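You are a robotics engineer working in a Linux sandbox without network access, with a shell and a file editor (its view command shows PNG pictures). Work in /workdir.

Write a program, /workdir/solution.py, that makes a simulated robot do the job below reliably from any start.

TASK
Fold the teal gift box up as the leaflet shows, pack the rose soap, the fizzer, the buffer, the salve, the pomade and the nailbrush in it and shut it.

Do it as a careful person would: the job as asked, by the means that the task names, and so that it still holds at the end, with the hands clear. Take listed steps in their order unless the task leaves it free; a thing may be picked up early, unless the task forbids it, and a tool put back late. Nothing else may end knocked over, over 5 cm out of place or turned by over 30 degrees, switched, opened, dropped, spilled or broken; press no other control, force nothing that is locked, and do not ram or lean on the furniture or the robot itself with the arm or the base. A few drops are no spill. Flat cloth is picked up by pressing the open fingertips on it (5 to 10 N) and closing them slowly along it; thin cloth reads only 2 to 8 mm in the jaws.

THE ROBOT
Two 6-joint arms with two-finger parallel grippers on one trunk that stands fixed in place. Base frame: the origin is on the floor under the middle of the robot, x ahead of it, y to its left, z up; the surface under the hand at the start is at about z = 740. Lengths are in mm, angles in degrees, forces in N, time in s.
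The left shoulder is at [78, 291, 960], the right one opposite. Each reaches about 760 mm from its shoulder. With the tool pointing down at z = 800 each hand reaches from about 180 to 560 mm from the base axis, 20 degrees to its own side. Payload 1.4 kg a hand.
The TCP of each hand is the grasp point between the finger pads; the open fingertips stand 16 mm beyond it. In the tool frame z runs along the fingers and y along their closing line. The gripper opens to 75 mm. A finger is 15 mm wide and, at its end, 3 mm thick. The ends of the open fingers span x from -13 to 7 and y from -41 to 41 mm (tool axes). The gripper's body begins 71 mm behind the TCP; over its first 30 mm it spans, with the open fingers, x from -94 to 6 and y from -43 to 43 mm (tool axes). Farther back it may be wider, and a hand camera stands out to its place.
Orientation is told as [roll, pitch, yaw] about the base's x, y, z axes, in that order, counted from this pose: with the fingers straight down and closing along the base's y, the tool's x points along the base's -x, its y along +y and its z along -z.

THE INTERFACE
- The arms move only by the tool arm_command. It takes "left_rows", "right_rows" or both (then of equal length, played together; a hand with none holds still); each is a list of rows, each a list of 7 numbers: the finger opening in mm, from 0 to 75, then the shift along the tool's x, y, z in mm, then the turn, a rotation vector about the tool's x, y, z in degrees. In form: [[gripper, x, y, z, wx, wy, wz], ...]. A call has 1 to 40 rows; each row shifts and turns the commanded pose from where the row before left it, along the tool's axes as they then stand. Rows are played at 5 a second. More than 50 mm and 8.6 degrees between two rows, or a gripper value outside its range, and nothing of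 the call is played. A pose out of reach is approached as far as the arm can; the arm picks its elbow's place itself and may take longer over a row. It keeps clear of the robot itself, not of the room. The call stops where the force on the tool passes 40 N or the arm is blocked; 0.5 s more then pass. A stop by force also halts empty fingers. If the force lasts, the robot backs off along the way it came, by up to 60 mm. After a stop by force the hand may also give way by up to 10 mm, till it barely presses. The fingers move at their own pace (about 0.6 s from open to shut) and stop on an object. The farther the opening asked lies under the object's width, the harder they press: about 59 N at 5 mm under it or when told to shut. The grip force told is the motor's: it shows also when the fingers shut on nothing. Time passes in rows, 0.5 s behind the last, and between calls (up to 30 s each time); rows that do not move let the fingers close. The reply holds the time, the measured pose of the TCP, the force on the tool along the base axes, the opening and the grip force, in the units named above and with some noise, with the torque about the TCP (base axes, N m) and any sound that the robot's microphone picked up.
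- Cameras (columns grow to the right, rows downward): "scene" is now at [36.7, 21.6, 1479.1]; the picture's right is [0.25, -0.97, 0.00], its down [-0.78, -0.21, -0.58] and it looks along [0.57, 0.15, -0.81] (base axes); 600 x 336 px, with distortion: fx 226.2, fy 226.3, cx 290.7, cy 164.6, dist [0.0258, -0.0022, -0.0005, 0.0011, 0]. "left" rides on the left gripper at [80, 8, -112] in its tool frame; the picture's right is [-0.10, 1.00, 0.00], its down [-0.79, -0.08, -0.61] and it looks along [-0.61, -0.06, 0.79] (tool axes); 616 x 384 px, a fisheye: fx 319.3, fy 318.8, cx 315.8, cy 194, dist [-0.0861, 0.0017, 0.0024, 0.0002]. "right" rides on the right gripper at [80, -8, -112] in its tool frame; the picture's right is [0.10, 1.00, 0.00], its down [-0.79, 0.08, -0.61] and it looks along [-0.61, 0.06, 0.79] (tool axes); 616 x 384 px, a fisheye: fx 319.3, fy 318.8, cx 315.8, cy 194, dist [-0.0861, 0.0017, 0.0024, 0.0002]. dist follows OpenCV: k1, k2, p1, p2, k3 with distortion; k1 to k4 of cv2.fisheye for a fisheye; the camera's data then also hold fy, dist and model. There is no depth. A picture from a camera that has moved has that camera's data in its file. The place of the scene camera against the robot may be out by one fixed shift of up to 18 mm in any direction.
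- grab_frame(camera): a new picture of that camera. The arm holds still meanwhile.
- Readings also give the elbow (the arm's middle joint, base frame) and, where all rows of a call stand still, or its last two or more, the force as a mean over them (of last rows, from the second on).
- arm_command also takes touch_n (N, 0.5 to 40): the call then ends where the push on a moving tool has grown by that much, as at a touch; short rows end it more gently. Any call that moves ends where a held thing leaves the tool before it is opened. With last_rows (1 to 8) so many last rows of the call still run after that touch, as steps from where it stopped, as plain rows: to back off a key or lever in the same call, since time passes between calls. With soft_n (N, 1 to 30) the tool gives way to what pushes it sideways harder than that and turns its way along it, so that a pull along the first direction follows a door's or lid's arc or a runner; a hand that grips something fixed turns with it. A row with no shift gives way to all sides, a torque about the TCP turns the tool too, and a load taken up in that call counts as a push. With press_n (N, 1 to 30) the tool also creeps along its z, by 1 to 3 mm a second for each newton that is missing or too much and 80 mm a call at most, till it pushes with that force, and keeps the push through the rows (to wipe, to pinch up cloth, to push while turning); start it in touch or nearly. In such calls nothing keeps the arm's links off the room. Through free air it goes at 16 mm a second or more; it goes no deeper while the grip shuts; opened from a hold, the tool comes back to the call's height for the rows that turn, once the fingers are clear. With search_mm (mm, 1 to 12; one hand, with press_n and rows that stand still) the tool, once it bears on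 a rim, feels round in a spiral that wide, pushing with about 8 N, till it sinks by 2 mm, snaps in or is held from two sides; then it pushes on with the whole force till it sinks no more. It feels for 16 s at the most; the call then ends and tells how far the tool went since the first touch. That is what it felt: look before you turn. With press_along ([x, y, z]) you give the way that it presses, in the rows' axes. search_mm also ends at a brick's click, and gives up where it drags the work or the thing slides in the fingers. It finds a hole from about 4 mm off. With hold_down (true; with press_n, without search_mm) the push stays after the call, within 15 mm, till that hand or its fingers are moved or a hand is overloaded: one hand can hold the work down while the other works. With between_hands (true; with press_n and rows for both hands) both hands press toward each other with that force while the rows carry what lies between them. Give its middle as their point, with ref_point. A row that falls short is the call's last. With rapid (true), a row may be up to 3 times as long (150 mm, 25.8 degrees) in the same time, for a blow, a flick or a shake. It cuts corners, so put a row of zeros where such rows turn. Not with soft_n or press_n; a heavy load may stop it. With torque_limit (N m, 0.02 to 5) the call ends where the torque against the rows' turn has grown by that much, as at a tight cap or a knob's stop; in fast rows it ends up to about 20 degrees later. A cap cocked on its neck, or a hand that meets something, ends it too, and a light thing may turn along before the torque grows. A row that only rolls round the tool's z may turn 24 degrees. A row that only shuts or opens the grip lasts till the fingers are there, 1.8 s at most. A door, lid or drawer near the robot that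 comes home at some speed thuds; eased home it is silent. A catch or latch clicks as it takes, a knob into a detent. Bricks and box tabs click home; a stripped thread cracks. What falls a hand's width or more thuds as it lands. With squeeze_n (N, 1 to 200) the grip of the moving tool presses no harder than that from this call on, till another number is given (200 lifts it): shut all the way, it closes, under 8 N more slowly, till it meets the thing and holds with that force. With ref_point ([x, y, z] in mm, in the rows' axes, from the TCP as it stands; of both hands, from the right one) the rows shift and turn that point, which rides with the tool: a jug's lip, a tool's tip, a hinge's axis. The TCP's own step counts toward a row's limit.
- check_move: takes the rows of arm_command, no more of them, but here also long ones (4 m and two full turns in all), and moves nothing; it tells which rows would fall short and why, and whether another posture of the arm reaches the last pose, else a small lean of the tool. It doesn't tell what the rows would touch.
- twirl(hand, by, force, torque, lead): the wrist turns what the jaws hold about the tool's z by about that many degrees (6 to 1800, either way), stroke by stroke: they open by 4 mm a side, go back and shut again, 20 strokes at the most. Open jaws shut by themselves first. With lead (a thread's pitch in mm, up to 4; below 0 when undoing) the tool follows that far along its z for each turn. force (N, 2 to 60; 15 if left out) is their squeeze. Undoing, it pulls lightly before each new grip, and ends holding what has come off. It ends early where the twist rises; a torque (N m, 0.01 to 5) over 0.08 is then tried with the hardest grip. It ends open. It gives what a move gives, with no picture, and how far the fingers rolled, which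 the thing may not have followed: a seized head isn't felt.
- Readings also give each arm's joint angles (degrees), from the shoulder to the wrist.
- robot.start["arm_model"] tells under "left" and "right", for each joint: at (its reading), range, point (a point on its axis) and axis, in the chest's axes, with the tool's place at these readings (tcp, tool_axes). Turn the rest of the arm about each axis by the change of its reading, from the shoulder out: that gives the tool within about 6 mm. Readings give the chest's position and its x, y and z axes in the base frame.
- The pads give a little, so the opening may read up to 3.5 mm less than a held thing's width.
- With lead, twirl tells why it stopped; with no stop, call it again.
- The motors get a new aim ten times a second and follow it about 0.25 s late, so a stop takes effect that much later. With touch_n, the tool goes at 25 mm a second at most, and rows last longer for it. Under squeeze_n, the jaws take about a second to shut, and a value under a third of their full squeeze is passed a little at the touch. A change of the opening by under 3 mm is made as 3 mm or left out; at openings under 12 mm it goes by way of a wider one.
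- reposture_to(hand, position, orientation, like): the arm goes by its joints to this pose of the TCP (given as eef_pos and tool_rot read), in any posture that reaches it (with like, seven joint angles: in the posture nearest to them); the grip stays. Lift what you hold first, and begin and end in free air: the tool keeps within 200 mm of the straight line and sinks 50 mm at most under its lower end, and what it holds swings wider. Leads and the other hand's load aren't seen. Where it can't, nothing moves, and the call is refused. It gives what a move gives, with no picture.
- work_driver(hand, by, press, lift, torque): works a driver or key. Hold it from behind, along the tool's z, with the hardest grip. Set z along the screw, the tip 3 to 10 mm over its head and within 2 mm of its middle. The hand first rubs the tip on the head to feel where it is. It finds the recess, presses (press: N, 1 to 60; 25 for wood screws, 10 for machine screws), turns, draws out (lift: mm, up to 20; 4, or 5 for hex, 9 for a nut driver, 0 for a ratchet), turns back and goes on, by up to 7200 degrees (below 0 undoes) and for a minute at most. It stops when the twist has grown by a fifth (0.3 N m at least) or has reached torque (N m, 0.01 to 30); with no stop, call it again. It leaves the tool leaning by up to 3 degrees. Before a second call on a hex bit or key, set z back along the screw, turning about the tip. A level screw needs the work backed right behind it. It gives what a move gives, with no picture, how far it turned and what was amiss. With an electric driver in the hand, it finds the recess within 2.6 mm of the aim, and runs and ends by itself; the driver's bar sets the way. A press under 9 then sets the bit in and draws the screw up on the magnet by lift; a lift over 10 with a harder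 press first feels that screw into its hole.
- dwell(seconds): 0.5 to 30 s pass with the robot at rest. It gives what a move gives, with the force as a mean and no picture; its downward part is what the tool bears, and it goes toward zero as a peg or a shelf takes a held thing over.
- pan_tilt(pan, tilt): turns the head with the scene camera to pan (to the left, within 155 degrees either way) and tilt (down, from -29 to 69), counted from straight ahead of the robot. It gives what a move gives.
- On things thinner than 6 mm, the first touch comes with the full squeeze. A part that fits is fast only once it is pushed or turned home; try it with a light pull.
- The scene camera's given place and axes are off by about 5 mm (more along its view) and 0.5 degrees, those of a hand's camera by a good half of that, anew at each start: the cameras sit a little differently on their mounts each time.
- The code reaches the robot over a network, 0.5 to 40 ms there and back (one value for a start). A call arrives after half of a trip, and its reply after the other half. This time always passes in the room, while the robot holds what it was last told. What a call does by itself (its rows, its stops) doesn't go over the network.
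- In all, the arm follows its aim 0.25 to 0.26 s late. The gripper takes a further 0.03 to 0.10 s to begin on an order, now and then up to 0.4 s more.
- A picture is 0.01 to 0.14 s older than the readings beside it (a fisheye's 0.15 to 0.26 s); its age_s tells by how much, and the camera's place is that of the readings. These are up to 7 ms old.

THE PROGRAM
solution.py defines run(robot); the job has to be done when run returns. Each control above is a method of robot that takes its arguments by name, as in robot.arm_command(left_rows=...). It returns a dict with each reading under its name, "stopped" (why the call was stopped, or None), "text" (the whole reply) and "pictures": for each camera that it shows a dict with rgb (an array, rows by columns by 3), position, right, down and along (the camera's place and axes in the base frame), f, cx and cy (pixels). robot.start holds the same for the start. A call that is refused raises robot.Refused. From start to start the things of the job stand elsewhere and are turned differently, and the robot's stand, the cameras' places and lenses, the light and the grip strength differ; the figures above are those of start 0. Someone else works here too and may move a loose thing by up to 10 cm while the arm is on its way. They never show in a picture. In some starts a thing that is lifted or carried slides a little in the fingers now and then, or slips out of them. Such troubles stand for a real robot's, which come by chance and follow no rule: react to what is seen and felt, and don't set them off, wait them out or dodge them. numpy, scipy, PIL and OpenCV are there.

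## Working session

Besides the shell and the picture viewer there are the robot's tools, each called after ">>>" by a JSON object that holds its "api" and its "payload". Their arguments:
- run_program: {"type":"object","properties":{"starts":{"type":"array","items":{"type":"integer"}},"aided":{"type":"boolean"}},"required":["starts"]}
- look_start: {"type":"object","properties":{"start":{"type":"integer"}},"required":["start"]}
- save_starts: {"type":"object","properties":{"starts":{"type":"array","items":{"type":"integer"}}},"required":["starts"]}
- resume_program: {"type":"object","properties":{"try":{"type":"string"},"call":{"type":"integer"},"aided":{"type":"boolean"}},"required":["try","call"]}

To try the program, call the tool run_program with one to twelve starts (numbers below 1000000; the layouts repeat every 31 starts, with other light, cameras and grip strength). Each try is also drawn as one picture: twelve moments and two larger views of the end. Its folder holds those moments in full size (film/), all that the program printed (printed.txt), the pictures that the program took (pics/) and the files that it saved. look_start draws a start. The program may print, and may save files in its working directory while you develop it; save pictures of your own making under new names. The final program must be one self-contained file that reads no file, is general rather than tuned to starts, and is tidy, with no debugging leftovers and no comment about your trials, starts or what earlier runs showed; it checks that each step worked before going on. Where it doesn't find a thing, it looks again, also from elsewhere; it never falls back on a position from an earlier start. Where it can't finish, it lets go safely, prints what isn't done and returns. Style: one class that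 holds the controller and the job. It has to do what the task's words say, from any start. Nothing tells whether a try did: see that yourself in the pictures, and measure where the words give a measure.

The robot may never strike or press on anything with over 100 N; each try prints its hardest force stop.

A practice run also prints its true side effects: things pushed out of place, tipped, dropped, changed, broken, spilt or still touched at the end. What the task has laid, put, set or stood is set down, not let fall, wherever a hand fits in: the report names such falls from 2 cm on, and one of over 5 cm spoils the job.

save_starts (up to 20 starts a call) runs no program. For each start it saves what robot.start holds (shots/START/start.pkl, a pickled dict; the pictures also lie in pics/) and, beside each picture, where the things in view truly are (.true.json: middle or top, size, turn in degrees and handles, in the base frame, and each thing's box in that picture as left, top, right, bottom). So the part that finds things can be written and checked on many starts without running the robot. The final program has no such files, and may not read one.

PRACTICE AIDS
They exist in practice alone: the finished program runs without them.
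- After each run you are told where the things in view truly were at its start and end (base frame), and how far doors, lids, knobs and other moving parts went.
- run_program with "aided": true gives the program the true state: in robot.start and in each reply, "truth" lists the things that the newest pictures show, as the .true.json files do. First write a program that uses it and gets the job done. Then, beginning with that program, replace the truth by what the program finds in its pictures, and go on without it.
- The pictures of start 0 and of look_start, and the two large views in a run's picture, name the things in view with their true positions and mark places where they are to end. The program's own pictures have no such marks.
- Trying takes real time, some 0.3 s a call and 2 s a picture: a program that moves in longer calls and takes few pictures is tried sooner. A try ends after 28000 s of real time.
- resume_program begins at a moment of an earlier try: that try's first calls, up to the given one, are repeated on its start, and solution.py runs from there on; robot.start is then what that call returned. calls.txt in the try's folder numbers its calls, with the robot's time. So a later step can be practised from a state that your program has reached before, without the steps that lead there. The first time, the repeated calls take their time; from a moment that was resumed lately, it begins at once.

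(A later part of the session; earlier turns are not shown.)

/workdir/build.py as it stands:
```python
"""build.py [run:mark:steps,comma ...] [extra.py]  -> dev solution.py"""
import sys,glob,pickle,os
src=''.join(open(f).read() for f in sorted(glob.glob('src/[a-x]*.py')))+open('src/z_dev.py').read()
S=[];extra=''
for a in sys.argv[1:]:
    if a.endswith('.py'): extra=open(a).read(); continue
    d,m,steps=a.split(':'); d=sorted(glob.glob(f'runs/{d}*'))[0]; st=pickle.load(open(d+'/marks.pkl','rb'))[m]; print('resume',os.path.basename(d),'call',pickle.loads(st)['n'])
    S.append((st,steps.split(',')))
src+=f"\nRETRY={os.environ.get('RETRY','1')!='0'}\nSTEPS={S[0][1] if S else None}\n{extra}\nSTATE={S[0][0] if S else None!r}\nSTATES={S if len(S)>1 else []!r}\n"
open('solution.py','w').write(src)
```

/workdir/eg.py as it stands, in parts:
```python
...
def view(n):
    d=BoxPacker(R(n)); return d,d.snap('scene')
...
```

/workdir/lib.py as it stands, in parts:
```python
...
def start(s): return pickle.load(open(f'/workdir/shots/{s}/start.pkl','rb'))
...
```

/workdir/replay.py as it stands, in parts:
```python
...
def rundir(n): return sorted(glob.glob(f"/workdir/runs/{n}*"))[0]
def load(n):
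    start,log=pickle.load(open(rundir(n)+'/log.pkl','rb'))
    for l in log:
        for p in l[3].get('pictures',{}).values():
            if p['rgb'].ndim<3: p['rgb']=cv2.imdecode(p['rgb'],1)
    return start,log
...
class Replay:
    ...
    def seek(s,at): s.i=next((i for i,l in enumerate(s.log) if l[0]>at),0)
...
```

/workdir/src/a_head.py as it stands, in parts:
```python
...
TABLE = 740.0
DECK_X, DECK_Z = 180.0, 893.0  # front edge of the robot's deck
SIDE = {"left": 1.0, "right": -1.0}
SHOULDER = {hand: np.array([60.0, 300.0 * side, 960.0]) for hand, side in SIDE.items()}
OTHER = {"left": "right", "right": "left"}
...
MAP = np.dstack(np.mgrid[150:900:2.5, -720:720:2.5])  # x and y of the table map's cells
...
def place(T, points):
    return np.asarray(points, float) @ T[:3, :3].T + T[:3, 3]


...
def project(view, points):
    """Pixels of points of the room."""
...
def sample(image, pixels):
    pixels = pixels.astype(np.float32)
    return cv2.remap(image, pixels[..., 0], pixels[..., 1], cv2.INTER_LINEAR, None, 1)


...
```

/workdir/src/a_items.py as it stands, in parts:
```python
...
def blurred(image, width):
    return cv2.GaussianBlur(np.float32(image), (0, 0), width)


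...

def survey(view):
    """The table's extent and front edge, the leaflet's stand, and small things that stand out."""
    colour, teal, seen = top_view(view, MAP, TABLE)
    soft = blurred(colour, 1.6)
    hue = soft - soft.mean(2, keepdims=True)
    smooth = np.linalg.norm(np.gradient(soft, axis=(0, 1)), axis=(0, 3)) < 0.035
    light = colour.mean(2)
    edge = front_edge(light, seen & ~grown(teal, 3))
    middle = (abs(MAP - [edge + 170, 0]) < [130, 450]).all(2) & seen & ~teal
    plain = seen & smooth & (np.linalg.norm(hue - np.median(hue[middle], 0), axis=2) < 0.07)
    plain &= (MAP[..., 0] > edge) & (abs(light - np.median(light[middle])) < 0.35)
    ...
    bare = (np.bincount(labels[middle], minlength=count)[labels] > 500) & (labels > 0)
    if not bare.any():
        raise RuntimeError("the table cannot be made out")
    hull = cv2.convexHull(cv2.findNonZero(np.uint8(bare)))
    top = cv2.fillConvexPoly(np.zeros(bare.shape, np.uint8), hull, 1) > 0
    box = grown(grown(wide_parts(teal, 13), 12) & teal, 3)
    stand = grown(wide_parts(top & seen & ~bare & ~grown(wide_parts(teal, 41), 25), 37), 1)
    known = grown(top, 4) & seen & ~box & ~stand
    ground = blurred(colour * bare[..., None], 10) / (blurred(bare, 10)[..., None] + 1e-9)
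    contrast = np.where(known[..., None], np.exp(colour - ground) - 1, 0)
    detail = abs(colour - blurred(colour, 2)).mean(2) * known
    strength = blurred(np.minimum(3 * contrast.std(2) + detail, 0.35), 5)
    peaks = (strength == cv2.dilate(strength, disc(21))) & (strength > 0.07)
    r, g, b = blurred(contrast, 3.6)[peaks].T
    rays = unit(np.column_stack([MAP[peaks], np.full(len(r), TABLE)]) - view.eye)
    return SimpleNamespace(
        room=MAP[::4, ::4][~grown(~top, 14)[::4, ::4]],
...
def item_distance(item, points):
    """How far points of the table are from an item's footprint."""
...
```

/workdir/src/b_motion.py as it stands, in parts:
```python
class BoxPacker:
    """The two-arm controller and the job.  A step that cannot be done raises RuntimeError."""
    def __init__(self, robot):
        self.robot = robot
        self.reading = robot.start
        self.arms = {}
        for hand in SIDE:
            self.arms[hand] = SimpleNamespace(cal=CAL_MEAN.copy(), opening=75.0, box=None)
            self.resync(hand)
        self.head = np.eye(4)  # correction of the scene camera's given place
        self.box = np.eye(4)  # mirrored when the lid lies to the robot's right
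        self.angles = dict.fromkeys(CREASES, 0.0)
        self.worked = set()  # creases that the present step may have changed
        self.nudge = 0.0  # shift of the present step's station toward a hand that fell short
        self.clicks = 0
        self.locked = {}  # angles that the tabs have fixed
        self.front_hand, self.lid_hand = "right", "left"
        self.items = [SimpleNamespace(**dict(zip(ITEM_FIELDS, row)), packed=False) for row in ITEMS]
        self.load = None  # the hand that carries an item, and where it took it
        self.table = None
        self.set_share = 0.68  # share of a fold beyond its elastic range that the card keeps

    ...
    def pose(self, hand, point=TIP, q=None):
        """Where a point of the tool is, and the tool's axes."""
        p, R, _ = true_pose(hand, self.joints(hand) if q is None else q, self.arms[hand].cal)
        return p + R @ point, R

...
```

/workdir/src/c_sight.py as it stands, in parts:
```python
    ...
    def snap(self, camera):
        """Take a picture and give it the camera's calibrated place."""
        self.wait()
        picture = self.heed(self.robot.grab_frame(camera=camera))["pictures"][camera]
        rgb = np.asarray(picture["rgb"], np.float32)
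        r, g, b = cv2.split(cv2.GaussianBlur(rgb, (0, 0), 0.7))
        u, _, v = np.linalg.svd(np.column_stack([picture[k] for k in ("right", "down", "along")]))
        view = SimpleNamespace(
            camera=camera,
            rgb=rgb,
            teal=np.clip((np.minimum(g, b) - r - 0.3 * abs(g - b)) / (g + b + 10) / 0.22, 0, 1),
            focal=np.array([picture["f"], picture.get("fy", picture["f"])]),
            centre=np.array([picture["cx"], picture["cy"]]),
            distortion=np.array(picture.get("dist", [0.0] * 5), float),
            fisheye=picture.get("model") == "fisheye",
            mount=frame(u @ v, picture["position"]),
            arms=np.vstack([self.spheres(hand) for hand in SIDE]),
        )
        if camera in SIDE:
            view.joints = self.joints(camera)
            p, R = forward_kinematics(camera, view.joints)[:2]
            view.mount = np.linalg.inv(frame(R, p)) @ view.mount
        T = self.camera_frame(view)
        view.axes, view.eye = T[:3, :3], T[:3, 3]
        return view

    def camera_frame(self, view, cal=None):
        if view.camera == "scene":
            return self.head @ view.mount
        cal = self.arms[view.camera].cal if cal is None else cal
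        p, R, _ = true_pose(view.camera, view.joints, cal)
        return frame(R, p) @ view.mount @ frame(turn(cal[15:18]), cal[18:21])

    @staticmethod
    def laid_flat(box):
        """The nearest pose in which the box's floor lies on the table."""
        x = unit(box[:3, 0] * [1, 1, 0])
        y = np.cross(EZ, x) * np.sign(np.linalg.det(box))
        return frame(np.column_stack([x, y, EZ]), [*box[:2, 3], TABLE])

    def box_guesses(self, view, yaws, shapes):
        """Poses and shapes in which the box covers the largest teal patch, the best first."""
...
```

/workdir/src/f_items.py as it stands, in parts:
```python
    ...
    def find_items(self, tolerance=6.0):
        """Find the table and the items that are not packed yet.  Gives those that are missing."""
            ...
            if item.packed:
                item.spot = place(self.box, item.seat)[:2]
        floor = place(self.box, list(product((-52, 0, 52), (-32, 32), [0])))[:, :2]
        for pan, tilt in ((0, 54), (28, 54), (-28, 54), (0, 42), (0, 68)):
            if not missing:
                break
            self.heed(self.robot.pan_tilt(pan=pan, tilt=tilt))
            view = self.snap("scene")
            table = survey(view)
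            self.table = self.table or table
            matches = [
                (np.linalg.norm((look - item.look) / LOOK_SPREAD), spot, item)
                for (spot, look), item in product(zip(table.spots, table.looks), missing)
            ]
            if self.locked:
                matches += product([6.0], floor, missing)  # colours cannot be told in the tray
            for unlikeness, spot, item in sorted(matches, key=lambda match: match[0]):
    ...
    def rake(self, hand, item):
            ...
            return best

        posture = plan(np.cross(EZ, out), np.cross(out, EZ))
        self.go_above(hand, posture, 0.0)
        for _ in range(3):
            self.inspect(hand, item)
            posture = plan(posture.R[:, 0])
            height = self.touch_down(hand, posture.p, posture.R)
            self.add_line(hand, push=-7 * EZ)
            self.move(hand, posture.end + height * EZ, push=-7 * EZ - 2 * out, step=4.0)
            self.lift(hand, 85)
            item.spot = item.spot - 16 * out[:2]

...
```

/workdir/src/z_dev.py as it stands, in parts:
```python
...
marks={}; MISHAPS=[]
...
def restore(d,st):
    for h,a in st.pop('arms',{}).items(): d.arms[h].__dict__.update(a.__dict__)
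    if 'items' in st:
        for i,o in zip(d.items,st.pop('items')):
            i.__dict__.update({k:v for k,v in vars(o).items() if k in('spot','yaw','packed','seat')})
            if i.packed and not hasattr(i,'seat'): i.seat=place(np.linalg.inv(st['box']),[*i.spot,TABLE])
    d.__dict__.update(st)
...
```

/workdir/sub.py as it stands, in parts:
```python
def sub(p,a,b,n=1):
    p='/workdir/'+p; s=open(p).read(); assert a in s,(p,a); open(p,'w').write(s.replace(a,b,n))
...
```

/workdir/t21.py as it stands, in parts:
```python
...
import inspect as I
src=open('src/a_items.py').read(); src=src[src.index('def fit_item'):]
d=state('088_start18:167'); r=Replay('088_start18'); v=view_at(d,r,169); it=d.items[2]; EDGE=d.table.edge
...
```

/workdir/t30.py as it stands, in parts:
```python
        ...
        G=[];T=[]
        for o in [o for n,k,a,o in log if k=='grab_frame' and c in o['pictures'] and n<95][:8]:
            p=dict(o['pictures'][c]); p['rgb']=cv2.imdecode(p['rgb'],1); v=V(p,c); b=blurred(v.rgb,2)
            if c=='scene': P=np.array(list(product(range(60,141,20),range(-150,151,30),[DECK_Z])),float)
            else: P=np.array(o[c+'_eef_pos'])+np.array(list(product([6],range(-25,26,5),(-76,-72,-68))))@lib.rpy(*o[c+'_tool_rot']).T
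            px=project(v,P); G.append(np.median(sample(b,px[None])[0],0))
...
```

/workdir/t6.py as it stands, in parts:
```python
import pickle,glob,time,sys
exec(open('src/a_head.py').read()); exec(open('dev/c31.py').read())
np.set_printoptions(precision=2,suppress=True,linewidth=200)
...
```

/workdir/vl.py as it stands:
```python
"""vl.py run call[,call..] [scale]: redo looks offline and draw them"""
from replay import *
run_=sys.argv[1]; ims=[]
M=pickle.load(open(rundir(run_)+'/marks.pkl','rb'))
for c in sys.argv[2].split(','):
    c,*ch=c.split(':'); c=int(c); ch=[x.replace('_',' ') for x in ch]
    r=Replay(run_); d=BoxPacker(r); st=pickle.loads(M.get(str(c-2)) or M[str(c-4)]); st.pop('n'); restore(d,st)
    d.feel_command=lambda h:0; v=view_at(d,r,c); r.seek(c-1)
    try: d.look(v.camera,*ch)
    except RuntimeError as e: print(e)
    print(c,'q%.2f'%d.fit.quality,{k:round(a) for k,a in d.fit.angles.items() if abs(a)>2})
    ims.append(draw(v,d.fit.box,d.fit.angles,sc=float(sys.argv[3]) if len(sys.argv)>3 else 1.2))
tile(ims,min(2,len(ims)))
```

```bash
cd /workdir && sed -i "s/for o in \[o for n,k,a,o in log if k=='grab_frame' and c in o\['pictures'\] and n<95\]/for o in [{**log[n-2][3],**o} for n,k,a,o in log if k=='grab_frame' and c in o['pictures'] and n<95]/" t30.py && python3 t30.py
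```

```text
[224.  307.2] [412.1 341.1]
scene mean [ -0.009   0.058   0.098  -0.149  46.824 126.252   0.004   0.004] 
 sd [ 0.041  0.042  0.032  0.035  8.416 11.896  0.003  0.003] 
 min [-0.116 -0.012  0.005 -0.229 21.132 87.17   0.     0.   ] 
 max [  0.094   0.151   0.151  -0.071  65.978 151.704   0.021   0.015]
 fit [0.743 0.104] res 0.010192625412752905
 fit [ 0.799 -0.195] res 0.011861756176203898
hand mean [  0.026  -0.035   0.089  -0.139  30.965 131.157   0.045   0.044] 
 sd [ 0.061  0.053  0.038  0.04   7.525 12.694  0.023  0.02 ] 
 min [ -0.252  -0.236  -0.143  -0.217  13.748 101.637   0.013   0.014] 
 max [  0.155   0.092   0.169  -0.019  51.816 170.756   0.118   0.105]
 fit [0.474 0.076] res 0.024486768466576714
 fit [ 0.389 -0.125] res 0.03432407174871844
[[ -0.252   0.026  -0.143  -0.019  27.591 140.557   0.028   0.056]
 [ -0.12    0.048   0.005  -0.092  24.957 117.57    0.051   0.077]
 [ -0.076   0.001   0.005  -0.117  40.768 122.311   0.016   0.028]
 [  0.148  -0.119   0.14   -0.162  25.932 145.652   0.04    0.056]
 [  0.149  -0.115   0.141  -0.165  26.005 151.073   0.067   0.045]
 [  0.155  -0.146   0.152  -0.217  31.1   145.4     0.036   0.068]]
```

```bash
cd /workdir && sed -i "s/(-76,-72,-68)/(-88,-85,-82)/; s/range(-25,26,5)/range(-12,13,3)/" t30.py && python3 t30.py | tail -n +1 | grep -v "^scene" | tail -18
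```

```text
[270.8 357.9] [369.9 381.7]
 sd [ 0.041  0.042  0.032  0.035  8.416 11.896  0.003  0.003] 
 min [-0.116 -0.012  0.005 -0.229 21.132 87.17   0.     0.   ] 
 max [  0.094   0.151   0.151  -0.071  65.978 151.704   0.021   0.015]
 fit [0.743 0.104] res 0.010192625412752905
 fit [ 0.799 -0.195] res 0.011861756176203898
hand mean [  0.017   0.004   0.089  -0.139  31.3   131.157   0.032   0.036] 
 sd [ 0.058  0.046  0.038  0.04   5.969 12.694  0.018  0.021] 
 min [ -0.313  -0.153  -0.143  -0.217  17.551 101.637   0.006   0.007] 
 max [  0.157   0.2     0.169  -0.019  46.405 170.756   0.095   0.082]
 fit [0.55  0.079] res 0.020409867397744308
 fit [ 0.582 -0.141] res 0.029475918894391252
[[ -0.313   0.2    -0.143  -0.019  29.239 140.557   0.04    0.077]
 [ -0.111   0.115   0.005  -0.092  34.559 117.57    0.028   0.046]
 [ -0.104   0.037   0.005  -0.117  30.864 122.311   0.016   0.024]
 [  0.134  -0.059   0.143  -0.16   21.737 134.526   0.072   0.052]
 [  0.144  -0.085   0.141  -0.165  20.172 151.073   0.055   0.072]
 [  0.157  -0.07    0.14   -0.162  21.269 145.652   0.06    0.055]]
```

```bash
cd /workdir && cat > /tmp/ed3.py <<'EOF'
from sub import sub
f='src/a_items.py'
sub(f,'''def survey(view):
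    """The table's extent and front edge, the leaflet's stand, and small things that stand out."""
''','''def survey(view, found):
    """The table's extent and edge, the leaflet's stand, and what stands out besides found items."""
''')
sub(f,'''    ground = blurred(colour * bare''','''    for item, share in product(found, (0, 0.5, 1)):
        nearer = share * item.height / (view.eye[2] - TABLE)
        known &= item_distance(item, MAP + nearer * (view.eye[:2] - MAP)) > 5
    ground = blurred(colour * bare''')
f='src/f_items.py'
sub(f,'''table = survey(view)''','''table = survey(view, [item for item in self.items if item not in missing])''')
f='src/c_sight.py'
sub(f,'''        """Take a picture and give it the camera's calibrated place."""''','''        """Take a picture, take out its colour cast and give it the camera's calibrated place."""''')
sub(f,'''        rgb = np.asarray(picture["rgb"], np.float32)
        r, g, b = cv2.split(cv2.GaussianBlur(rgb, (0, 0), 0.7))
''','')
sub(f,'''            rgb=rgb,
            teal=np.clip((np.minimum(g, b) - r - 0.3 * abs(g - b)) / (g + b + 10) / 0.22, 0, 1),
''','''            rgb=np.array(picture["rgb"], np.float32),
''')
sub(f,'''        view.axes, view.eye = T[:3, :3], T[:3, 3]
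        return view
''','''        view.axes, view.eye = T[:3, :3], T[:3, 3]
        if camera not in self.casts:
            self.casts[camera] = self.colour_cast(view)
        view.rgb /= self.casts[camera]
        r, g, b = cv2.split(blurred(view.rgb, 0.7))
        view.teal = np.clip((np.minimum(g, b) - r - 0.3 * abs(g - b)) / (g + b + 10) / 0.22, 0, 1)
        return view

    def colour_cast(self, view):
        """How much a camera tints the grey gripper or deck, beyond what reflections explain."""
        if view.camera in SIDE:
            points = [self.pose(view.camera, [6, y, -84])[0] for y in range(-12, 13, 3)]
        else:
            points = [(100, y, DECK_Z) for y in range(-150, 151, 30)]
        grey = np.median(sample(blurred(view.rgb, 4), project(view, [points]))[0], 0) + 1
        tint = np.log(grey / grey[1]) - (view.camera == "scene") * DECK_TINT
        return np.exp(0.75 * (tint - np.clip(tint, -0.05, 0.05)))
''')
sub('src/a_head.py','''DECK_X, DECK_Z = 180.0, 893.0  # front edge of the robot's deck
''','''DECK_X, DECK_Z = 180.0, 893.0  # front edge of the robot's deck
DECK_TINT = np.array([0.0, 0.0, 0.06])  # its grey is a little blue
''')
sub('src/b_motion.py','''        self.box = np.eye(4)  # mirrored''','''        self.casts = {}  # each camera's colour cast
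        self.box = np.eye(4)  # mirrored''')
EOF
PYTHONPATH=. python3 /tmp/ed3.py; python3 vl.py 094_start195 1181,1196,1209,1233; cat > t28.py <<'EOF'
from replay import *
run_=sys.argv[1]
r=Replay(run_); M=pickle.load(open(rundir(run_)+'/marks.pkl','rb')); print(list(M)[14:24]); k=sys.argv[2]; d=BoxPacker(r); st=pickle.loads(M[k]); st.pop('n'); restore(d,st)
r.seek(int(k))
m0=BoxPacker.match
def match(s,view,item,spot,others):
    o=m0(s,view,item,spot,others); print(r.log[r.i-1][0],item.name,spot,'%.2f'%o[0],o[1:],'u%.1f'%sys._getframe(1).f_locals['unlikeness'])
    return o
BoxPacker.match=match
print([i.name for i in d.find_items()])
EOF
python3 t28.py 094_start203 206
```

```text
1181 q0.96 {'front wall': 90, 'rim': 89, 'inner wall': 90, 'back wall': 32, 'flap': 60, 'near wall': 89, 'near front ear': 90, 'near back ear': 92, 'near wing': 91, 'far wall': 90, 'far front ear': 90, 'far back ear': 93, 'far wing': 90}
1196 q0.92 {'front wall': 89, 'rim': 89, 'inner wall': 90, 'back wall': 32, 'flap': 60, 'near wall': 90, 'near front ear': 90, 'near back ear': 91, 'near wing': 92, 'far wall': 90, 'far front ear': 90, 'far back ear': 91, 'far wing': 91}
1209 q0.96 {'front wall': 90, 'rim': 90, 'inner wall': 90, 'back wall': 31, 'flap': 59, 'near wall': 89, 'near front ear': 90, 'near back ear': 90, 'near wing': 92, 'far wall': 90, 'far front ear': 90, 'far back ear': 90, 'far wing': 90}
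1233 q0.94 {'front wall': 90, 'rim': 90, 'inner wall': 90, 'back wall': 25, 'lid': 8, 'flap': 59, 'near wall': 89, 'near front ear': 90, 'near back ear': 90, 'near wing': 92, 'far wall': 90, 'far front ear': 90, 'far back ear': 91, 'far wing': 88}
['173', '178', '203', '206', '221', '241', '244', '259', '279', '282']
209 fizzer [ 478.2 -288.1] 0.49 (array([ 474.2, -288.1]), 8) u0.7
209 nailbrush [522.6 359.6] 0.46 (array([525.6, 361.6]), 92) u0.7
209 buffer [453.6 386.6] 0.66 (array([452.6, 385.6]), 0) u1.0
209 rose soap [ 350.2 -327.5] 0.53 (array([ 352.2, -328.5]), 88) u1.5
209 pomade [763.9 248.7] 0.48 (array([760.9, 247.7]), 0) u1.5
212 salve [ 524.9 -297.3] 0.43 (array([ 523.9, -298.3]), 0) u1.0
[]
```

>>> {"api": "save_starts", "payload": {"starts": [1000,1001,1002,1003,1004,1005,1006,1007,1008,1009,1010,1011,1012,1013,1014,1015,1016,1017,1018,1019]}}

```text
shots/1000: start.pkl, pics/000_scene.true.json, pics/000_right.true.json, pics/000_left.true.json
shots/1001: start.pkl, pics/000_scene.true.json, pics/000_right.true.json, pics/000_left.true.json
shots/1002: start.pkl, pics/000_scene.true.json, pics/000_right.true.json, pics/000_left.true.json
shots/1003: start.pkl, pics/000_scene.true.json, pics/000_right.true.json, pics/000_left.true.json
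shots/1004: start.pkl, pics/000_scene.true.json, pics/000_right.true.json, pics/000_left.true.json
shots/1005: start.pkl, pics/000_scene.true.json, pics/000_right.true.json, pics/000_left.true.json
shots/1006: start.pkl, pics/000_scene.true.json, pics/000_right.true.json, pics/000_left.true.json
shots/1007: start.pkl, pics/000_scene.true.json, pics/000_right.true.json, pics/000_left.true.json
shots/1008: start.pkl, pics/000_scene.true.json, pics/000_right.true.json, pics/000_left.true.json
shots/1009: start.pkl, pics/000_scene.true.json, pics/000_right.true.json, pics/000_left.true.json
shots/1010: start.pkl, pics/000_scene.true.json, pics/000_right.true.json, pics/000_left.true.json
shots/1011: start.pkl, pics/000_scene.true.json, pics/000_right.true.json, pics/000_left.true.json
shots/1012: start.pkl, pics/000_scene.true.json, pics/000_right.true.json, pics/000_left.true.json
shots/1013: start.pkl, pics/000_scene.true.json, pics/000_right.true.json, pics/000_left.true.json
shots/1014: start.pkl, pics/000_scene.true.json, pics/000_right.true.json, pics/000_left.true.json
shots/1015: start.pkl, pics/000_scene.true.json, pics/000_right.true.json, pics/000_left.true.json
shots/1016: start.pkl, pics/000_scene.true.json, pics/000_right.true.json, pics/000_left.true.json
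shots/1017: start.pkl, pics/000_scene.true.json, pics/000_right.true.json, pics/000_left.true.json
shots/1018: start.pkl, pics/000_scene.true.json, pics/000_right.true.json, pics/000_left.true.json
shots/1019: start.pkl, pics/000_scene.true.json, pics/000_right.true.json, pics/000_left.true.json
```

>>> {"api": "save_starts", "payload": {"starts": [220,221,222,223,224,225,226,227,228,229,230,231,232,233,234,235,236,237,238,239]}}

```text
shots/220: start.pkl, pics/000_scene.true.json, pics/000_right.true.json, pics/000_left.true.json
shots/221: start.pkl, pics/000_scene.true.json, pics/000_right.true.json, pics/000_left.true.json
shots/222: start.pkl, pics/000_scene.true.json, pics/000_right.true.json, pics/000_left.true.json
shots/223: start.pkl, pics/000_scene.true.json, pics/000_right.true.json, pics/000_left.true.json
shots/224: start.pkl, pics/000_scene.true.json, pics/000_right.true.json, pics/000_left.true.json
shots/225: start.pkl, pics/000_scene.true.json, pics/000_right.true.json, pics/000_left.true.json
shots/226: start.pkl, pics/000_scene.true.json, pics/000_right.true.json, pics/000_left.true.json
shots/227: start.pkl, pics/000_scene.true.json, pics/000_right.true.json, pics/000_left.true.json
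shots/228: start.pkl, pics/000_scene.true.json, pics/000_right.true.json, pics/000_left.true.json
shots/229: start.pkl, pics/000_scene.true.json, pics/000_right.true.json, pics/000_left.true.json
shots/230: start.pkl, pics/000_scene.true.json, pics/000_right.true.json, pics/000_left.true.json
shots/231: start.pkl, pics/000_scene.true.json, pics/000_right.true.json, pics/000_left.true.json
shots/232: start.pkl, pics/000_scene.true.json, pics/000_right.true.json, pics/000_left.true.json
shots/233: start.pkl, pics/000_scene.true.json, pics/000_right.true.json, pics/000_left.true.json
shots/234: start.pkl, pics/000_scene.true.json, pics/000_right.true.json, pics/000_left.true.json
shots/235: start.pkl, pics/000_scene.true.json, pics/000_right.true.json, pics/000_left.true.json
shots/236: start.pkl, pics/000_scene.true.json, pics/000_right.true.json, pics/000_left.true.json
shots/237: start.pkl, pics/000_scene.true.json, pics/000_right.true.json, pics/000_left.true.json
shots/238: start.pkl, pics/000_scene.true.json, pics/000_right.true.json, pics/000_left.true.json
shots/239: start.pkl, pics/000_scene.true.json, pics/000_right.true.json, pics/000_left.true.json
```

>>> {"api": "save_starts", "payload": {"starts": [240,241,242,243,244,245,246,247,248,249,250,251,252,253,254,255,256,257,258,259]}}

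```text
shots/240: start.pkl, pics/000_scene.true.json, pics/000_right.true.json, pics/000_left.true.json
shots/241: start.pkl, pics/000_scene.true.json, pics/000_right.true.json, pics/000_left.true.json
shots/242: start.pkl, pics/000_scene.true.json, pics/000_right.true.json, pics/000_left.true.json
shots/243: start.pkl, pics/000_scene.true.json, pics/000_right.true.json, pics/000_left.true.json
shots/244: start.pkl, pics/000_scene.true.json, pics/000_right.true.json, pics/000_left.true.json
shots/245: start.pkl, pics/000_scene.true.json, pics/000_right.true.json, pics/000_left.true.json
shots/246: start.pkl, pics/000_scene.true.json, pics/000_right.true.json, pics/000_left.true.json
shots/247: start.pkl, pics/000_scene.true.json, pics/000_right.true.json, pics/000_left.true.json
shots/248: start.pkl, pics/000_scene.true.json, pics/000_right.true.json, pics/000_left.true.json
shots/249: start.pkl, pics/000_scene.true.json, pics/000_right.true.json, pics/000_left.true.json
shots/250: start.pkl, pics/000_scene.true.json, pics/000_right.true.json, pics/000_left.true.json
shots/251: start.pkl, pics/000_scene.true.json, pics/000_right.true.json, pics/000_left.true.json
shots/252: start.pkl, pics/000_scene.true.json, pics/000_right.true.json, pics/000_left.true.json
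shots/253: start.pkl, pics/000_scene.true.json, pics/000_right.true.json, pics/000_left.true.json
shots/254: start.pkl, pics/000_scene.true.json, pics/000_right.true.json, pics/000_left.true.json
shots/255: start.pkl, pics/000_scene.true.json, pics/000_right.true.json, pics/000_left.true.json
shots/256: start.pkl, pics/000_scene.true.json, pics/000_right.true.json, pics/000_left.true.json
shots/257: start.pkl, pics/000_scene.true.json, pics/000_right.true.json, pics/000_left.true.json
shots/258: start.pkl, pics/000_scene.true.json, pics/000_right.true.json, pics/000_left.true.json
shots/259: start.pkl, pics/000_scene.true.json, pics/000_right.true.json, pics/000_left.true.json
```

>>> {"api": "save_starts", "payload": {"starts": [260,261,262,263,264,265,266,267,268,269,270,271,272,273,274,275,276,277,278,279]}}

```text
shots/260: start.pkl, pics/000_scene.true.json, pics/000_right.true.json, pics/000_left.true.json
shots/261: start.pkl, pics/000_scene.true.json, pics/000_right.true.json, pics/000_left.true.json
shots/262: start.pkl, pics/000_scene.true.json, pics/000_right.true.json, pics/000_left.true.json
shots/263: start.pkl, pics/000_scene.true.json, pics/000_right.true.json, pics/000_left.true.json
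shots/264: start.pkl, pics/000_scene.true.json, pics/000_right.true.json, pics/000_left.true.json
shots/265: start.pkl, pics/000_scene.true.json, pics/000_right.true.json, pics/000_left.true.json
shots/266: start.pkl, pics/000_scene.true.json, pics/000_right.true.json, pics/000_left.true.json
shots/267: start.pkl, pics/000_scene.true.json, pics/000_right.true.json, pics/000_left.true.json
shots/268: start.pkl, pics/000_scene.true.json, pics/000_right.true.json, pics/000_left.true.json
shots/269: start.pkl, pics/000_scene.true.json, pics/000_right.true.json, pics/000_left.true.json
shots/270: start.pkl, pics/000_scene.true.json, pics/000_right.true.json, pics/000_left.true.json
shots/271: start.pkl, pics/000_scene.true.json, pics/000_right.true.json, pics/000_left.true.json
shots/272: start.pkl, pics/000_scene.true.json, pics/000_right.true.json, pics/000_left.true.json
shots/273: start.pkl, pics/000_scene.true.json, pics/000_right.true.json, pics/000_left.true.json
shots/274: start.pkl, pics/000_scene.true.json, pics/000_right.true.json, pics/000_left.true.json
shots/275: start.pkl, pics/000_scene.true.json, pics/000_right.true.json, pics/000_left.true.json
shots/276: start.pkl, pics/000_scene.true.json, pics/000_right.true.json, pics/000_left.true.json
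shots/277: start.pkl, pics/000_scene.true.json, pics/000_right.true.json, pics/000_left.true.json
shots/278: start.pkl, pics/000_scene.true.json, pics/000_right.true.json, pics/000_left.true.json
shots/279: start.pkl, pics/000_scene.true.json, pics/000_right.true.json, pics/000_left.true.json
```

>>> {"api": "save_starts", "payload": {"starts": [280,281,282,283,284,285,286,287,288,289,290,291,292,293,294,295,296,297,298,299]}}

```text
shots/280: start.pkl, pics/000_scene.true.json, pics/000_right.true.json, pics/000_left.true.json
shots/281: start.pkl, pics/000_scene.true.json, pics/000_right.true.json, pics/000_left.true.json
shots/282: start.pkl, pics/000_scene.true.json, pics/000_right.true.json, pics/000_left.true.json
shots/283: start.pkl, pics/000_scene.true.json, pics/000_right.true.json, pics/000_left.true.json
shots/284: start.pkl, pics/000_scene.true.json, pics/000_right.true.json, pics/000_left.true.json
shots/285: start.pkl, pics/000_scene.true.json, pics/000_right.true.json, pics/000_left.true.json
shots/286: start.pkl, pics/000_scene.true.json, pics/000_right.true.json, pics/000_left.true.json
shots/287: start.pkl, pics/000_scene.true.json, pics/000_right.true.json, pics/000_left.true.json
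shots/288: start.pkl, pics/000_scene.true.json, pics/000_right.true.json, pics/000_left.true.json
shots/289: start.pkl, pics/000_scene.true.json, pics/000_right.true.json, pics/000_left.true.json
shots/290: start.pkl, pics/000_scene.true.json, pics/000_right.true.json, pics/000_left.true.json
shots/291: start.pkl, pics/000_scene.true.json, pics/000_right.true.json, pics/000_left.true.json
shots/292: start.pkl, pics/000_scene.true.json, pics/000_right.true.json, pics/000_left.true.json
shots/293: start.pkl, pics/000_scene.true.json, pics/000_right.true.json, pics/000_left.true.json
shots/294: start.pkl, pics/000_scene.true.json, pics/000_right.true.json, pics/000_left.true.json
shots/295: start.pkl, pics/000_scene.true.json, pics/000_right.true.json, pics/000_left.true.json
shots/296: start.pkl, pics/000_scene.true.json, pics/000_right.true.json, pics/000_left.true.json
shots/297: start.pkl, pics/000_scene.true.json, pics/000_right.true.json, pics/000_left.true.json
shots/298: start.pkl, pics/000_scene.true.json, pics/000_right.true.json, pics/000_left.true.json
shots/299: start.pkl, pics/000_scene.true.json, pics/000_right.true.json, pics/000_left.true.json
```

```bash
cd /workdir && cat > cam.py <<'EOF'
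"""camera extremes over saved starts and runs"""
import glob,pickle,cv2,numpy as np,re
S={int(d.split('/')[1]):pickle.load(open(d,'rb')) for d in glob.glob('shots/*/start.pkl')}
ran=set()
for d in glob.glob('runs/08[89]*')+glob.glob('runs/09[124]*'):
    n=int(d.split('start')[1]); ran.add(n)
    if n not in S: S[n]=pickle.load(open(d+'/log.pkl','rb'))[0]
for kind in('scene','hand'):
    rows=[]
    for n,s in S.items():
        for c in(['scene'] if kind=='scene' else['left','right']):
            im=np.float32(s['pictures'][c]['rgb'])[20:-20,100:-100]; g=im[...,1]; b=cv2.GaussianBlur(im,(0,0),2)
            lo=cv2.GaussianBlur(g,(0,0),1.5); gr=np.hypot(*np.gradient(lo)); flat=(gr<0.7)&(b.min(2)>0.6*np.percentile(b.min(2),90))
            t=np.median(b[flat],0); noise=(im-b)[flat].std()
            e=gr>np.percentile(gr,99.3); sharp=np.percentile(np.hypot(*np.gradient(g))[e]/gr[e],85)
            rows.append((f'{n}{c[0]}'+'*'*(n in ran),t[1],np.log(t[0]/t[1]),np.log(t[2]/t[1]),noise,sharp,s['pictures'][c]['f']))
    print(kind,len(rows))
    for i,k in enumerate('bright r b noise sharp f'.split(),1):
        rows.sort(key=lambda r:r[i]); f=lambda R:' '.join('%s:%.3g'%(r[0],round(r[i],2)) for r in R)
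        print(' ',k,f(rows[:5]),'| med %.3g |'%rows[len(rows)//2][i],f(rows[-5:]))
P=np.array([[n,*s['pictures']['scene']['position']] for n,s in S.items()]); print(P[:,1:].min(0),P[:,1:].max(0))
EOF
python3 cam.py
```

```text
scene 184
  bright 154s*:91.6 235s:98.2 296s:98.4 273s:99.7 29s*:100 | med 129 | 23s:164 17s:169 147s*:172 1009s:175 35s:178
  r 1000s:-0.07 2s:-0.03 42s*:-0.01 237s:-0.01 1009s:-0 | med 0.0892 | 28s:0.17 272s:0.17 267s:0.17 254s:0.19 227s:0.19
  b 38s:-0.23 254s:-0.22 214s*:-0.22 232s:-0.22 7s:-0.22 | med -0.127 | 2s:-0.02 260s:-0.01 37s*:0.01 32s*:0.02 192s*:0.02
  noise 263s:1.24 46s*:1.29 154s*:1.38 7s:1.38 186s*:1.41 | med 2.09 | 260s:3.05 278s:3.17 298s:3.25 1016s:3.41 285s:3.88
  sharp 284s:2.1 147s*:2.1 234s:2.11 141s*:2.11 263s:2.11 | med 2.44 | 199s*:2.88 9s*:2.89 1017s:2.9 230s:2.94 279s:2.97
  f 1007s:203 135s*:203 256s:203 281s:204 272s:204 | med 243 | 223s:283 264s:284 200s*:284 186s*:284 22s:285
hand 368
  bright 50r*:80.2 4l:90.9 186r*:94.4 141r*:96.9 276r:97.2 | med 134 | 1011l:178 235r:180 1007l:181 295l:186 23l:194
  r 195r*:-0.15 296l:0 288r:0.01 90l*:0.02 186r*:0.02 | med 0.0954 | 9l*:0.17 282r:0.18 292r:0.18 12r:0.18 253r:0.2
  b 12r:-0.24 175r*:-0.23 30l:-0.23 232r:-0.23 11r:-0.22 | med -0.147 | 1004l:-0.05 191l*:-0.05 226r:-0.04 9r*:-0.04 195r*:0.01
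  noise 246l:0.8 163l*:0.8 1004l:0.83 269r:0.84 5l*:0.84 | med 1.57 | 234l:2.63 172l*:2.65 20r:2.7 285r:2.7 251r:2.99
  sharp 148l*:1.54 1017r:1.54 239r:1.56 267r:1.56 1011l:1.57 | med 1.97 | 22r:2.4 251r:2.42 1004r:2.45 229l:2.46 215r*:2.57
  f 148l*:319 1017r:319 239r:319 267r:319 1011l:319 | med 319 | 22r:319 251r:319 1004r:319 229l:319 215r*:319
[  13.5  -42.  1460.1] [  46.4   37.8 1489.7]
```

```bash
cd /workdir && grep -A1 RAKE runs/094*/trace.txt | grep -v '^--' | sed 's/runs.094_start//; s/.trace.txt//; s/ items.*//' | cut -c1-200; grep -B3 -A1 "MISHAP 162" runs/094_start199/trace.txt | cut -c1-330; grep -B14 "MISHAP 578" runs/094_start186/trace.txt | cut -c1-160; sed -n '/def roll_in/,/def lock_tabs/p' src/e_tray.py
```

```text
192: RAKE buffer [704.6 404.1]
192- [181 l 0.78 buf@706,402/40] z+0 [191 l 0.76 buf@688,401/40] z+0 [201 l 0.76 buf@675,400/40] z-0
195: RAKE pomade [758.2 146.7]
195- [189 l 0.78 pom@761,147/0] z-1 [197 l 0.76 pom@742,152/0] z-1 [206 l 0.77 pom@722,158/0] z-2
195: RAKE pomade [701.1 164.9]
195- [219 l 0.79 pom@703,164/0] z-3 [227 l 0.79 pom@686,168/0] z-2 [237 l 0.79 pom@671,173/0] z-3
198: [199 r 0.76 fiz@681,-443/44] RAKE fizzer [ 680.7 -442.8]
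198- [202 r 0.74 fiz@675,-436/132] z-1 [212 r 0.73 fiz@657,-432/40] z-1 [222 r 0.73 fiz@638,-428/44] z-1
199: [148 l 0.68 nai@687,203/120] RAKE nailbrush [686.7 202.8]
199- [151 l 0.80 nai@686,207/120] z-2 [158 l 0.80 nai@669,208/120] z-2  !! 162 stops so far: 1, the hardest at 40 N | stopped in row 5 (left hand): the force on the tool passed its limit at 40 N (the 
211: RAKE nailbrush [736.6 375.3]
211- [175 l 0.76 nai@747,376/84] z+0 [183 l 0.75 nai@728,379/84] z+0 [192 l 0.78 nai@709,374/84] z-0
213: RAKE pomade [697.9  82.3]
213- [150 l 0.80 pom@696,83/0] z-4 [160 l 0.81 pom@684,88/0] z-4 [168 l 0.81 pom@669,96/0] z-4
 [151 l 0.80 nai@686,207/120] z-2 [158 l 0.80 nai@669,208/120] z-2  !! 162 stops so far: 1, the hardest at 40 N | stopped in row 5 (left hand): the force on the tool passed its limit at 40 N (the readings are from after the stop); the commanded pose is now the measured one
Could not clear_table: stopped in row 5 (left hand): the force on the tool passed its limit at 40 N (the readings are from after the stop); the commanded pose is now the measured one

 MISHAP 162 stopped in row 5 (left hand): the force on the tool passed its limit at 40 N (the readings [('set_aside', 1932), ('rake', 2164), ('rake', 1904), ('heed', 743)]
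 F404,-65/-0 items 177 edge212 ros@399,-317/176 fiz@481,-363/80 sal@372,-452/0 pom@450,366/0 buf@525,347/100 nai@668,209/116
 . 560 roll_in r at 41 -46 55 e -1 3 5 F -0 0 -18 g44/42 f2 
 . 562 roll_in r at 41 -45 54 e -1 4 5 F -0 -0 -19 g41/41 f2 
 . 564 roll_in r at 41 -46 53 e -1 5 5 F -0 -0 -20 g41/41 f2 
 . 566 roll_in r at 41 -47 52 e -1 4 4 F -0 -0 -20 g41/40 f2 
 . 568 roll_in r at 41 -47 49 e -1 5 1 F -0 -1 -21 g38/38 f2 
 . 570 roll_in r at 41 -49 48 e -1 5 -0 F -0 -1 -20 g38/37 f1 
 . 572 roll_in r at 55 -57 9 e 13 1 -4 F -2 1 3 g35/31 f16 
 . 573 roll_in r at 57 -84 9 e 16 -1 -4 F -3 2 0 g35/20 f34 
 . 574 roll_in r at 58 -82 9 e 16 1 -4 F -2 1 2 g35/14 f33 
 . 575 roll_in r at 57 -80 8 e 15 3 -5 F -2 1 3 g35/9 f33 
 . 576 roll_in r at 58 -78 8 e 16 5 -5 F -2 1 3 g35/5 f34 
 . 577 grip r at 58 -79 7 e 16 5 -6 F -2 1 3 g34/0 f46 
Could not front: the inner wall does not lie flat

 MISHAP 578 the inner wall does not lie flat [('fold_front', 1482), ('roll_in', 1432)]
    def roll_in(self, pitch):
        """Press the inner wall down over the ears, which draws the sides in, and pinch it flat."""
        hand, pose = self.front_hand, partial(self.rolled, x=ASIDE)
        for roll, gap in ((66, 75), (66, 62), (66, 49), (46, 48)):
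            self.add_reach(hand, *pose(-84, 41, roll, -gap), opening=gap, push=3.7 * EY, step=4.0)
        self.play(squeeze_n=20.0)
        z = 72.0
        for force in np.minimum(np.arange(3.0, 40.0), 19):
            y = np.interp(z, [34, 46, 58, 72], [-60, -55, -47, -46])
            roll = np.interp(z, [42, 58, 72], [0, 16, 34])
            gap = min(47.0, (y + 90) / cos(roll))
            down = pose(y, max(z - 5, 48), roll, gap)
            self.reach(hand, *down, opening=gap, push=-force * EZ, step=3.0)
            self.wait(1.0)
            _, y, z = self.in_box(hand)
            if z < 33:
                break
        if z >= 33 or y < -68:
            raise RuntimeError("the inner wall does not go down")
        pose = partial(pose, pitch=pitch)
        self.reach(hand, *pose(-58, 13, 0, 31), opening=31.0, push=-EZ, step=4.0)
        for gap in (24, 18, 13, 9):
            self.reach(hand, *pose(-83, 13, 0, -gap), opening=gap - 4, step=2.0, squeeze=35.0)
        self.grip(hand, 0.0, 45.0)
        if self.in_box(hand)[2] > 24:  # so high a pinch lets the tabs swing away from their slots
            self.reach(hand, *pose(-84, 13, 0, -17), opening=17.0, step=2.0)
            self.insist(hand, 9.0, 7.0)
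            self.reach(hand, *pose(-83, 13, 0, -9), opening=0.0, push=-EZ, step=2.0)
        self.wait()
        if not 6 < self.opening(hand) < 11.5:
            raise RuntimeError("the inner wall does not lie flat")
        self.angles.update({**dict.fromkeys(TRAY, 89.0), "rim": 57.0, "inner wall": 123.0})

    def lock_tabs(self, lean):
```

```bash
cd /workdir && cat > t31.py <<'EOF'
import pickle,numpy as np
for run,h,a,b in (('199','left',152,163),('213','left',151,176),('195','left',190,213),('211','left',176,199)):
    s,log=pickle.load(open(f'runs/094_start{run}/log.pkl','rb')); out=''
    for n,k,ar,o in log[a-1:b]:
        if k=='arm_command': out+=' %d:%.0f'%(n,np.linalg.norm(o[h+'_force']))+('(q3 %.0f)'%o[h+'_joint angles'][3] if np.linalg.norm(o[h+'_force'])>20 else '')
    print(run,out)
s,log=pickle.load(open('runs/094_start199/log.pkl','rb'))
for n,k,ar,o in log[158:163]: print(n,o['left_force'],o['left_eef_pos'],o['left_joint angles'],len(ar['left_rows']))
EOF
python3 t31.py
```

```text
199  152:9 153:10 154:1 155:10 156:6 159:2 160:5 161:4 162:2 163:2
213  151:10 152:13 153:4 154:6 155:11 156:4 157:9 158:4 161:9 162:2 163:14 164:2 165:12 166:4 169:14 170:2 171:4 172:12 173:10 174:3 175:4
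195  190:10 191:6 192:3 193:8 194:9 195:2 198:8 199:13 200:2 201:10 202:12 203:9 204:8 207:8 208:4 209:9 210:2 211:9 212:3 213:5
211  176:12 177:8 178:9 179:12 180:7 181:2 184:11 185:2 186:10 187:6 188:6 189:11 190:3 193:12 194:2 195:4 196:12 197:11 198:6 199:7
159 [2.2, 0.3, -1.1] [674.1, 192.5, 809.6] [14.8, 61.5, 0.0, 60.2, 25.1, 93.1, -88.2] 4
160 [3.4, -1.2, 3.6] [671.6, 193.1, 783.0] [14.8, 63.8, 0.0, 61.5, 22.0, 93.2, -88.2] 8
161 [3.5, -0.3, -1.3] [671.4, 193.9, 785.3] [14.8, 63.6, 0.0, 61.3, 22.5, 93.2, -88.2] 1
162 [2.4, -0.5, -0.2] [671.3, 192.8, 785.5] [14.9, 63.2, 0.0, 62.5, 21.2, 93.3, -88.2] 8Traceback (most recent call last):
  File "/workdir/t31.py", line 8, in <module>
    for n,k,ar,o in log[158:163]: print(n,o['left_force'],o['left_eef_pos'],o['left_joint angles'],len(ar['left_rows']))
                                                                                                       ~~^^^^^^^^^^^^^
KeyError: 'left_rows'
```

```bash
cd /workdir && sed -i 's/push=-7 \* EZ/push=-5 * EZ/' src/f_items.py && grep -n "push=-5" src/f_items.py && python3 build.py && N=0 W=0 python3 mock.py 17 | grep -E "FAIL|calls" | cut -c1-300
```

```text
199:            self.add_line(hand, push=-5 * EZ)
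200:            self.move(hand, posture.end + height * EZ, push=-5 * EZ - 2 * out, step=4.0)
calls 652 time 1261 warnings 17
```

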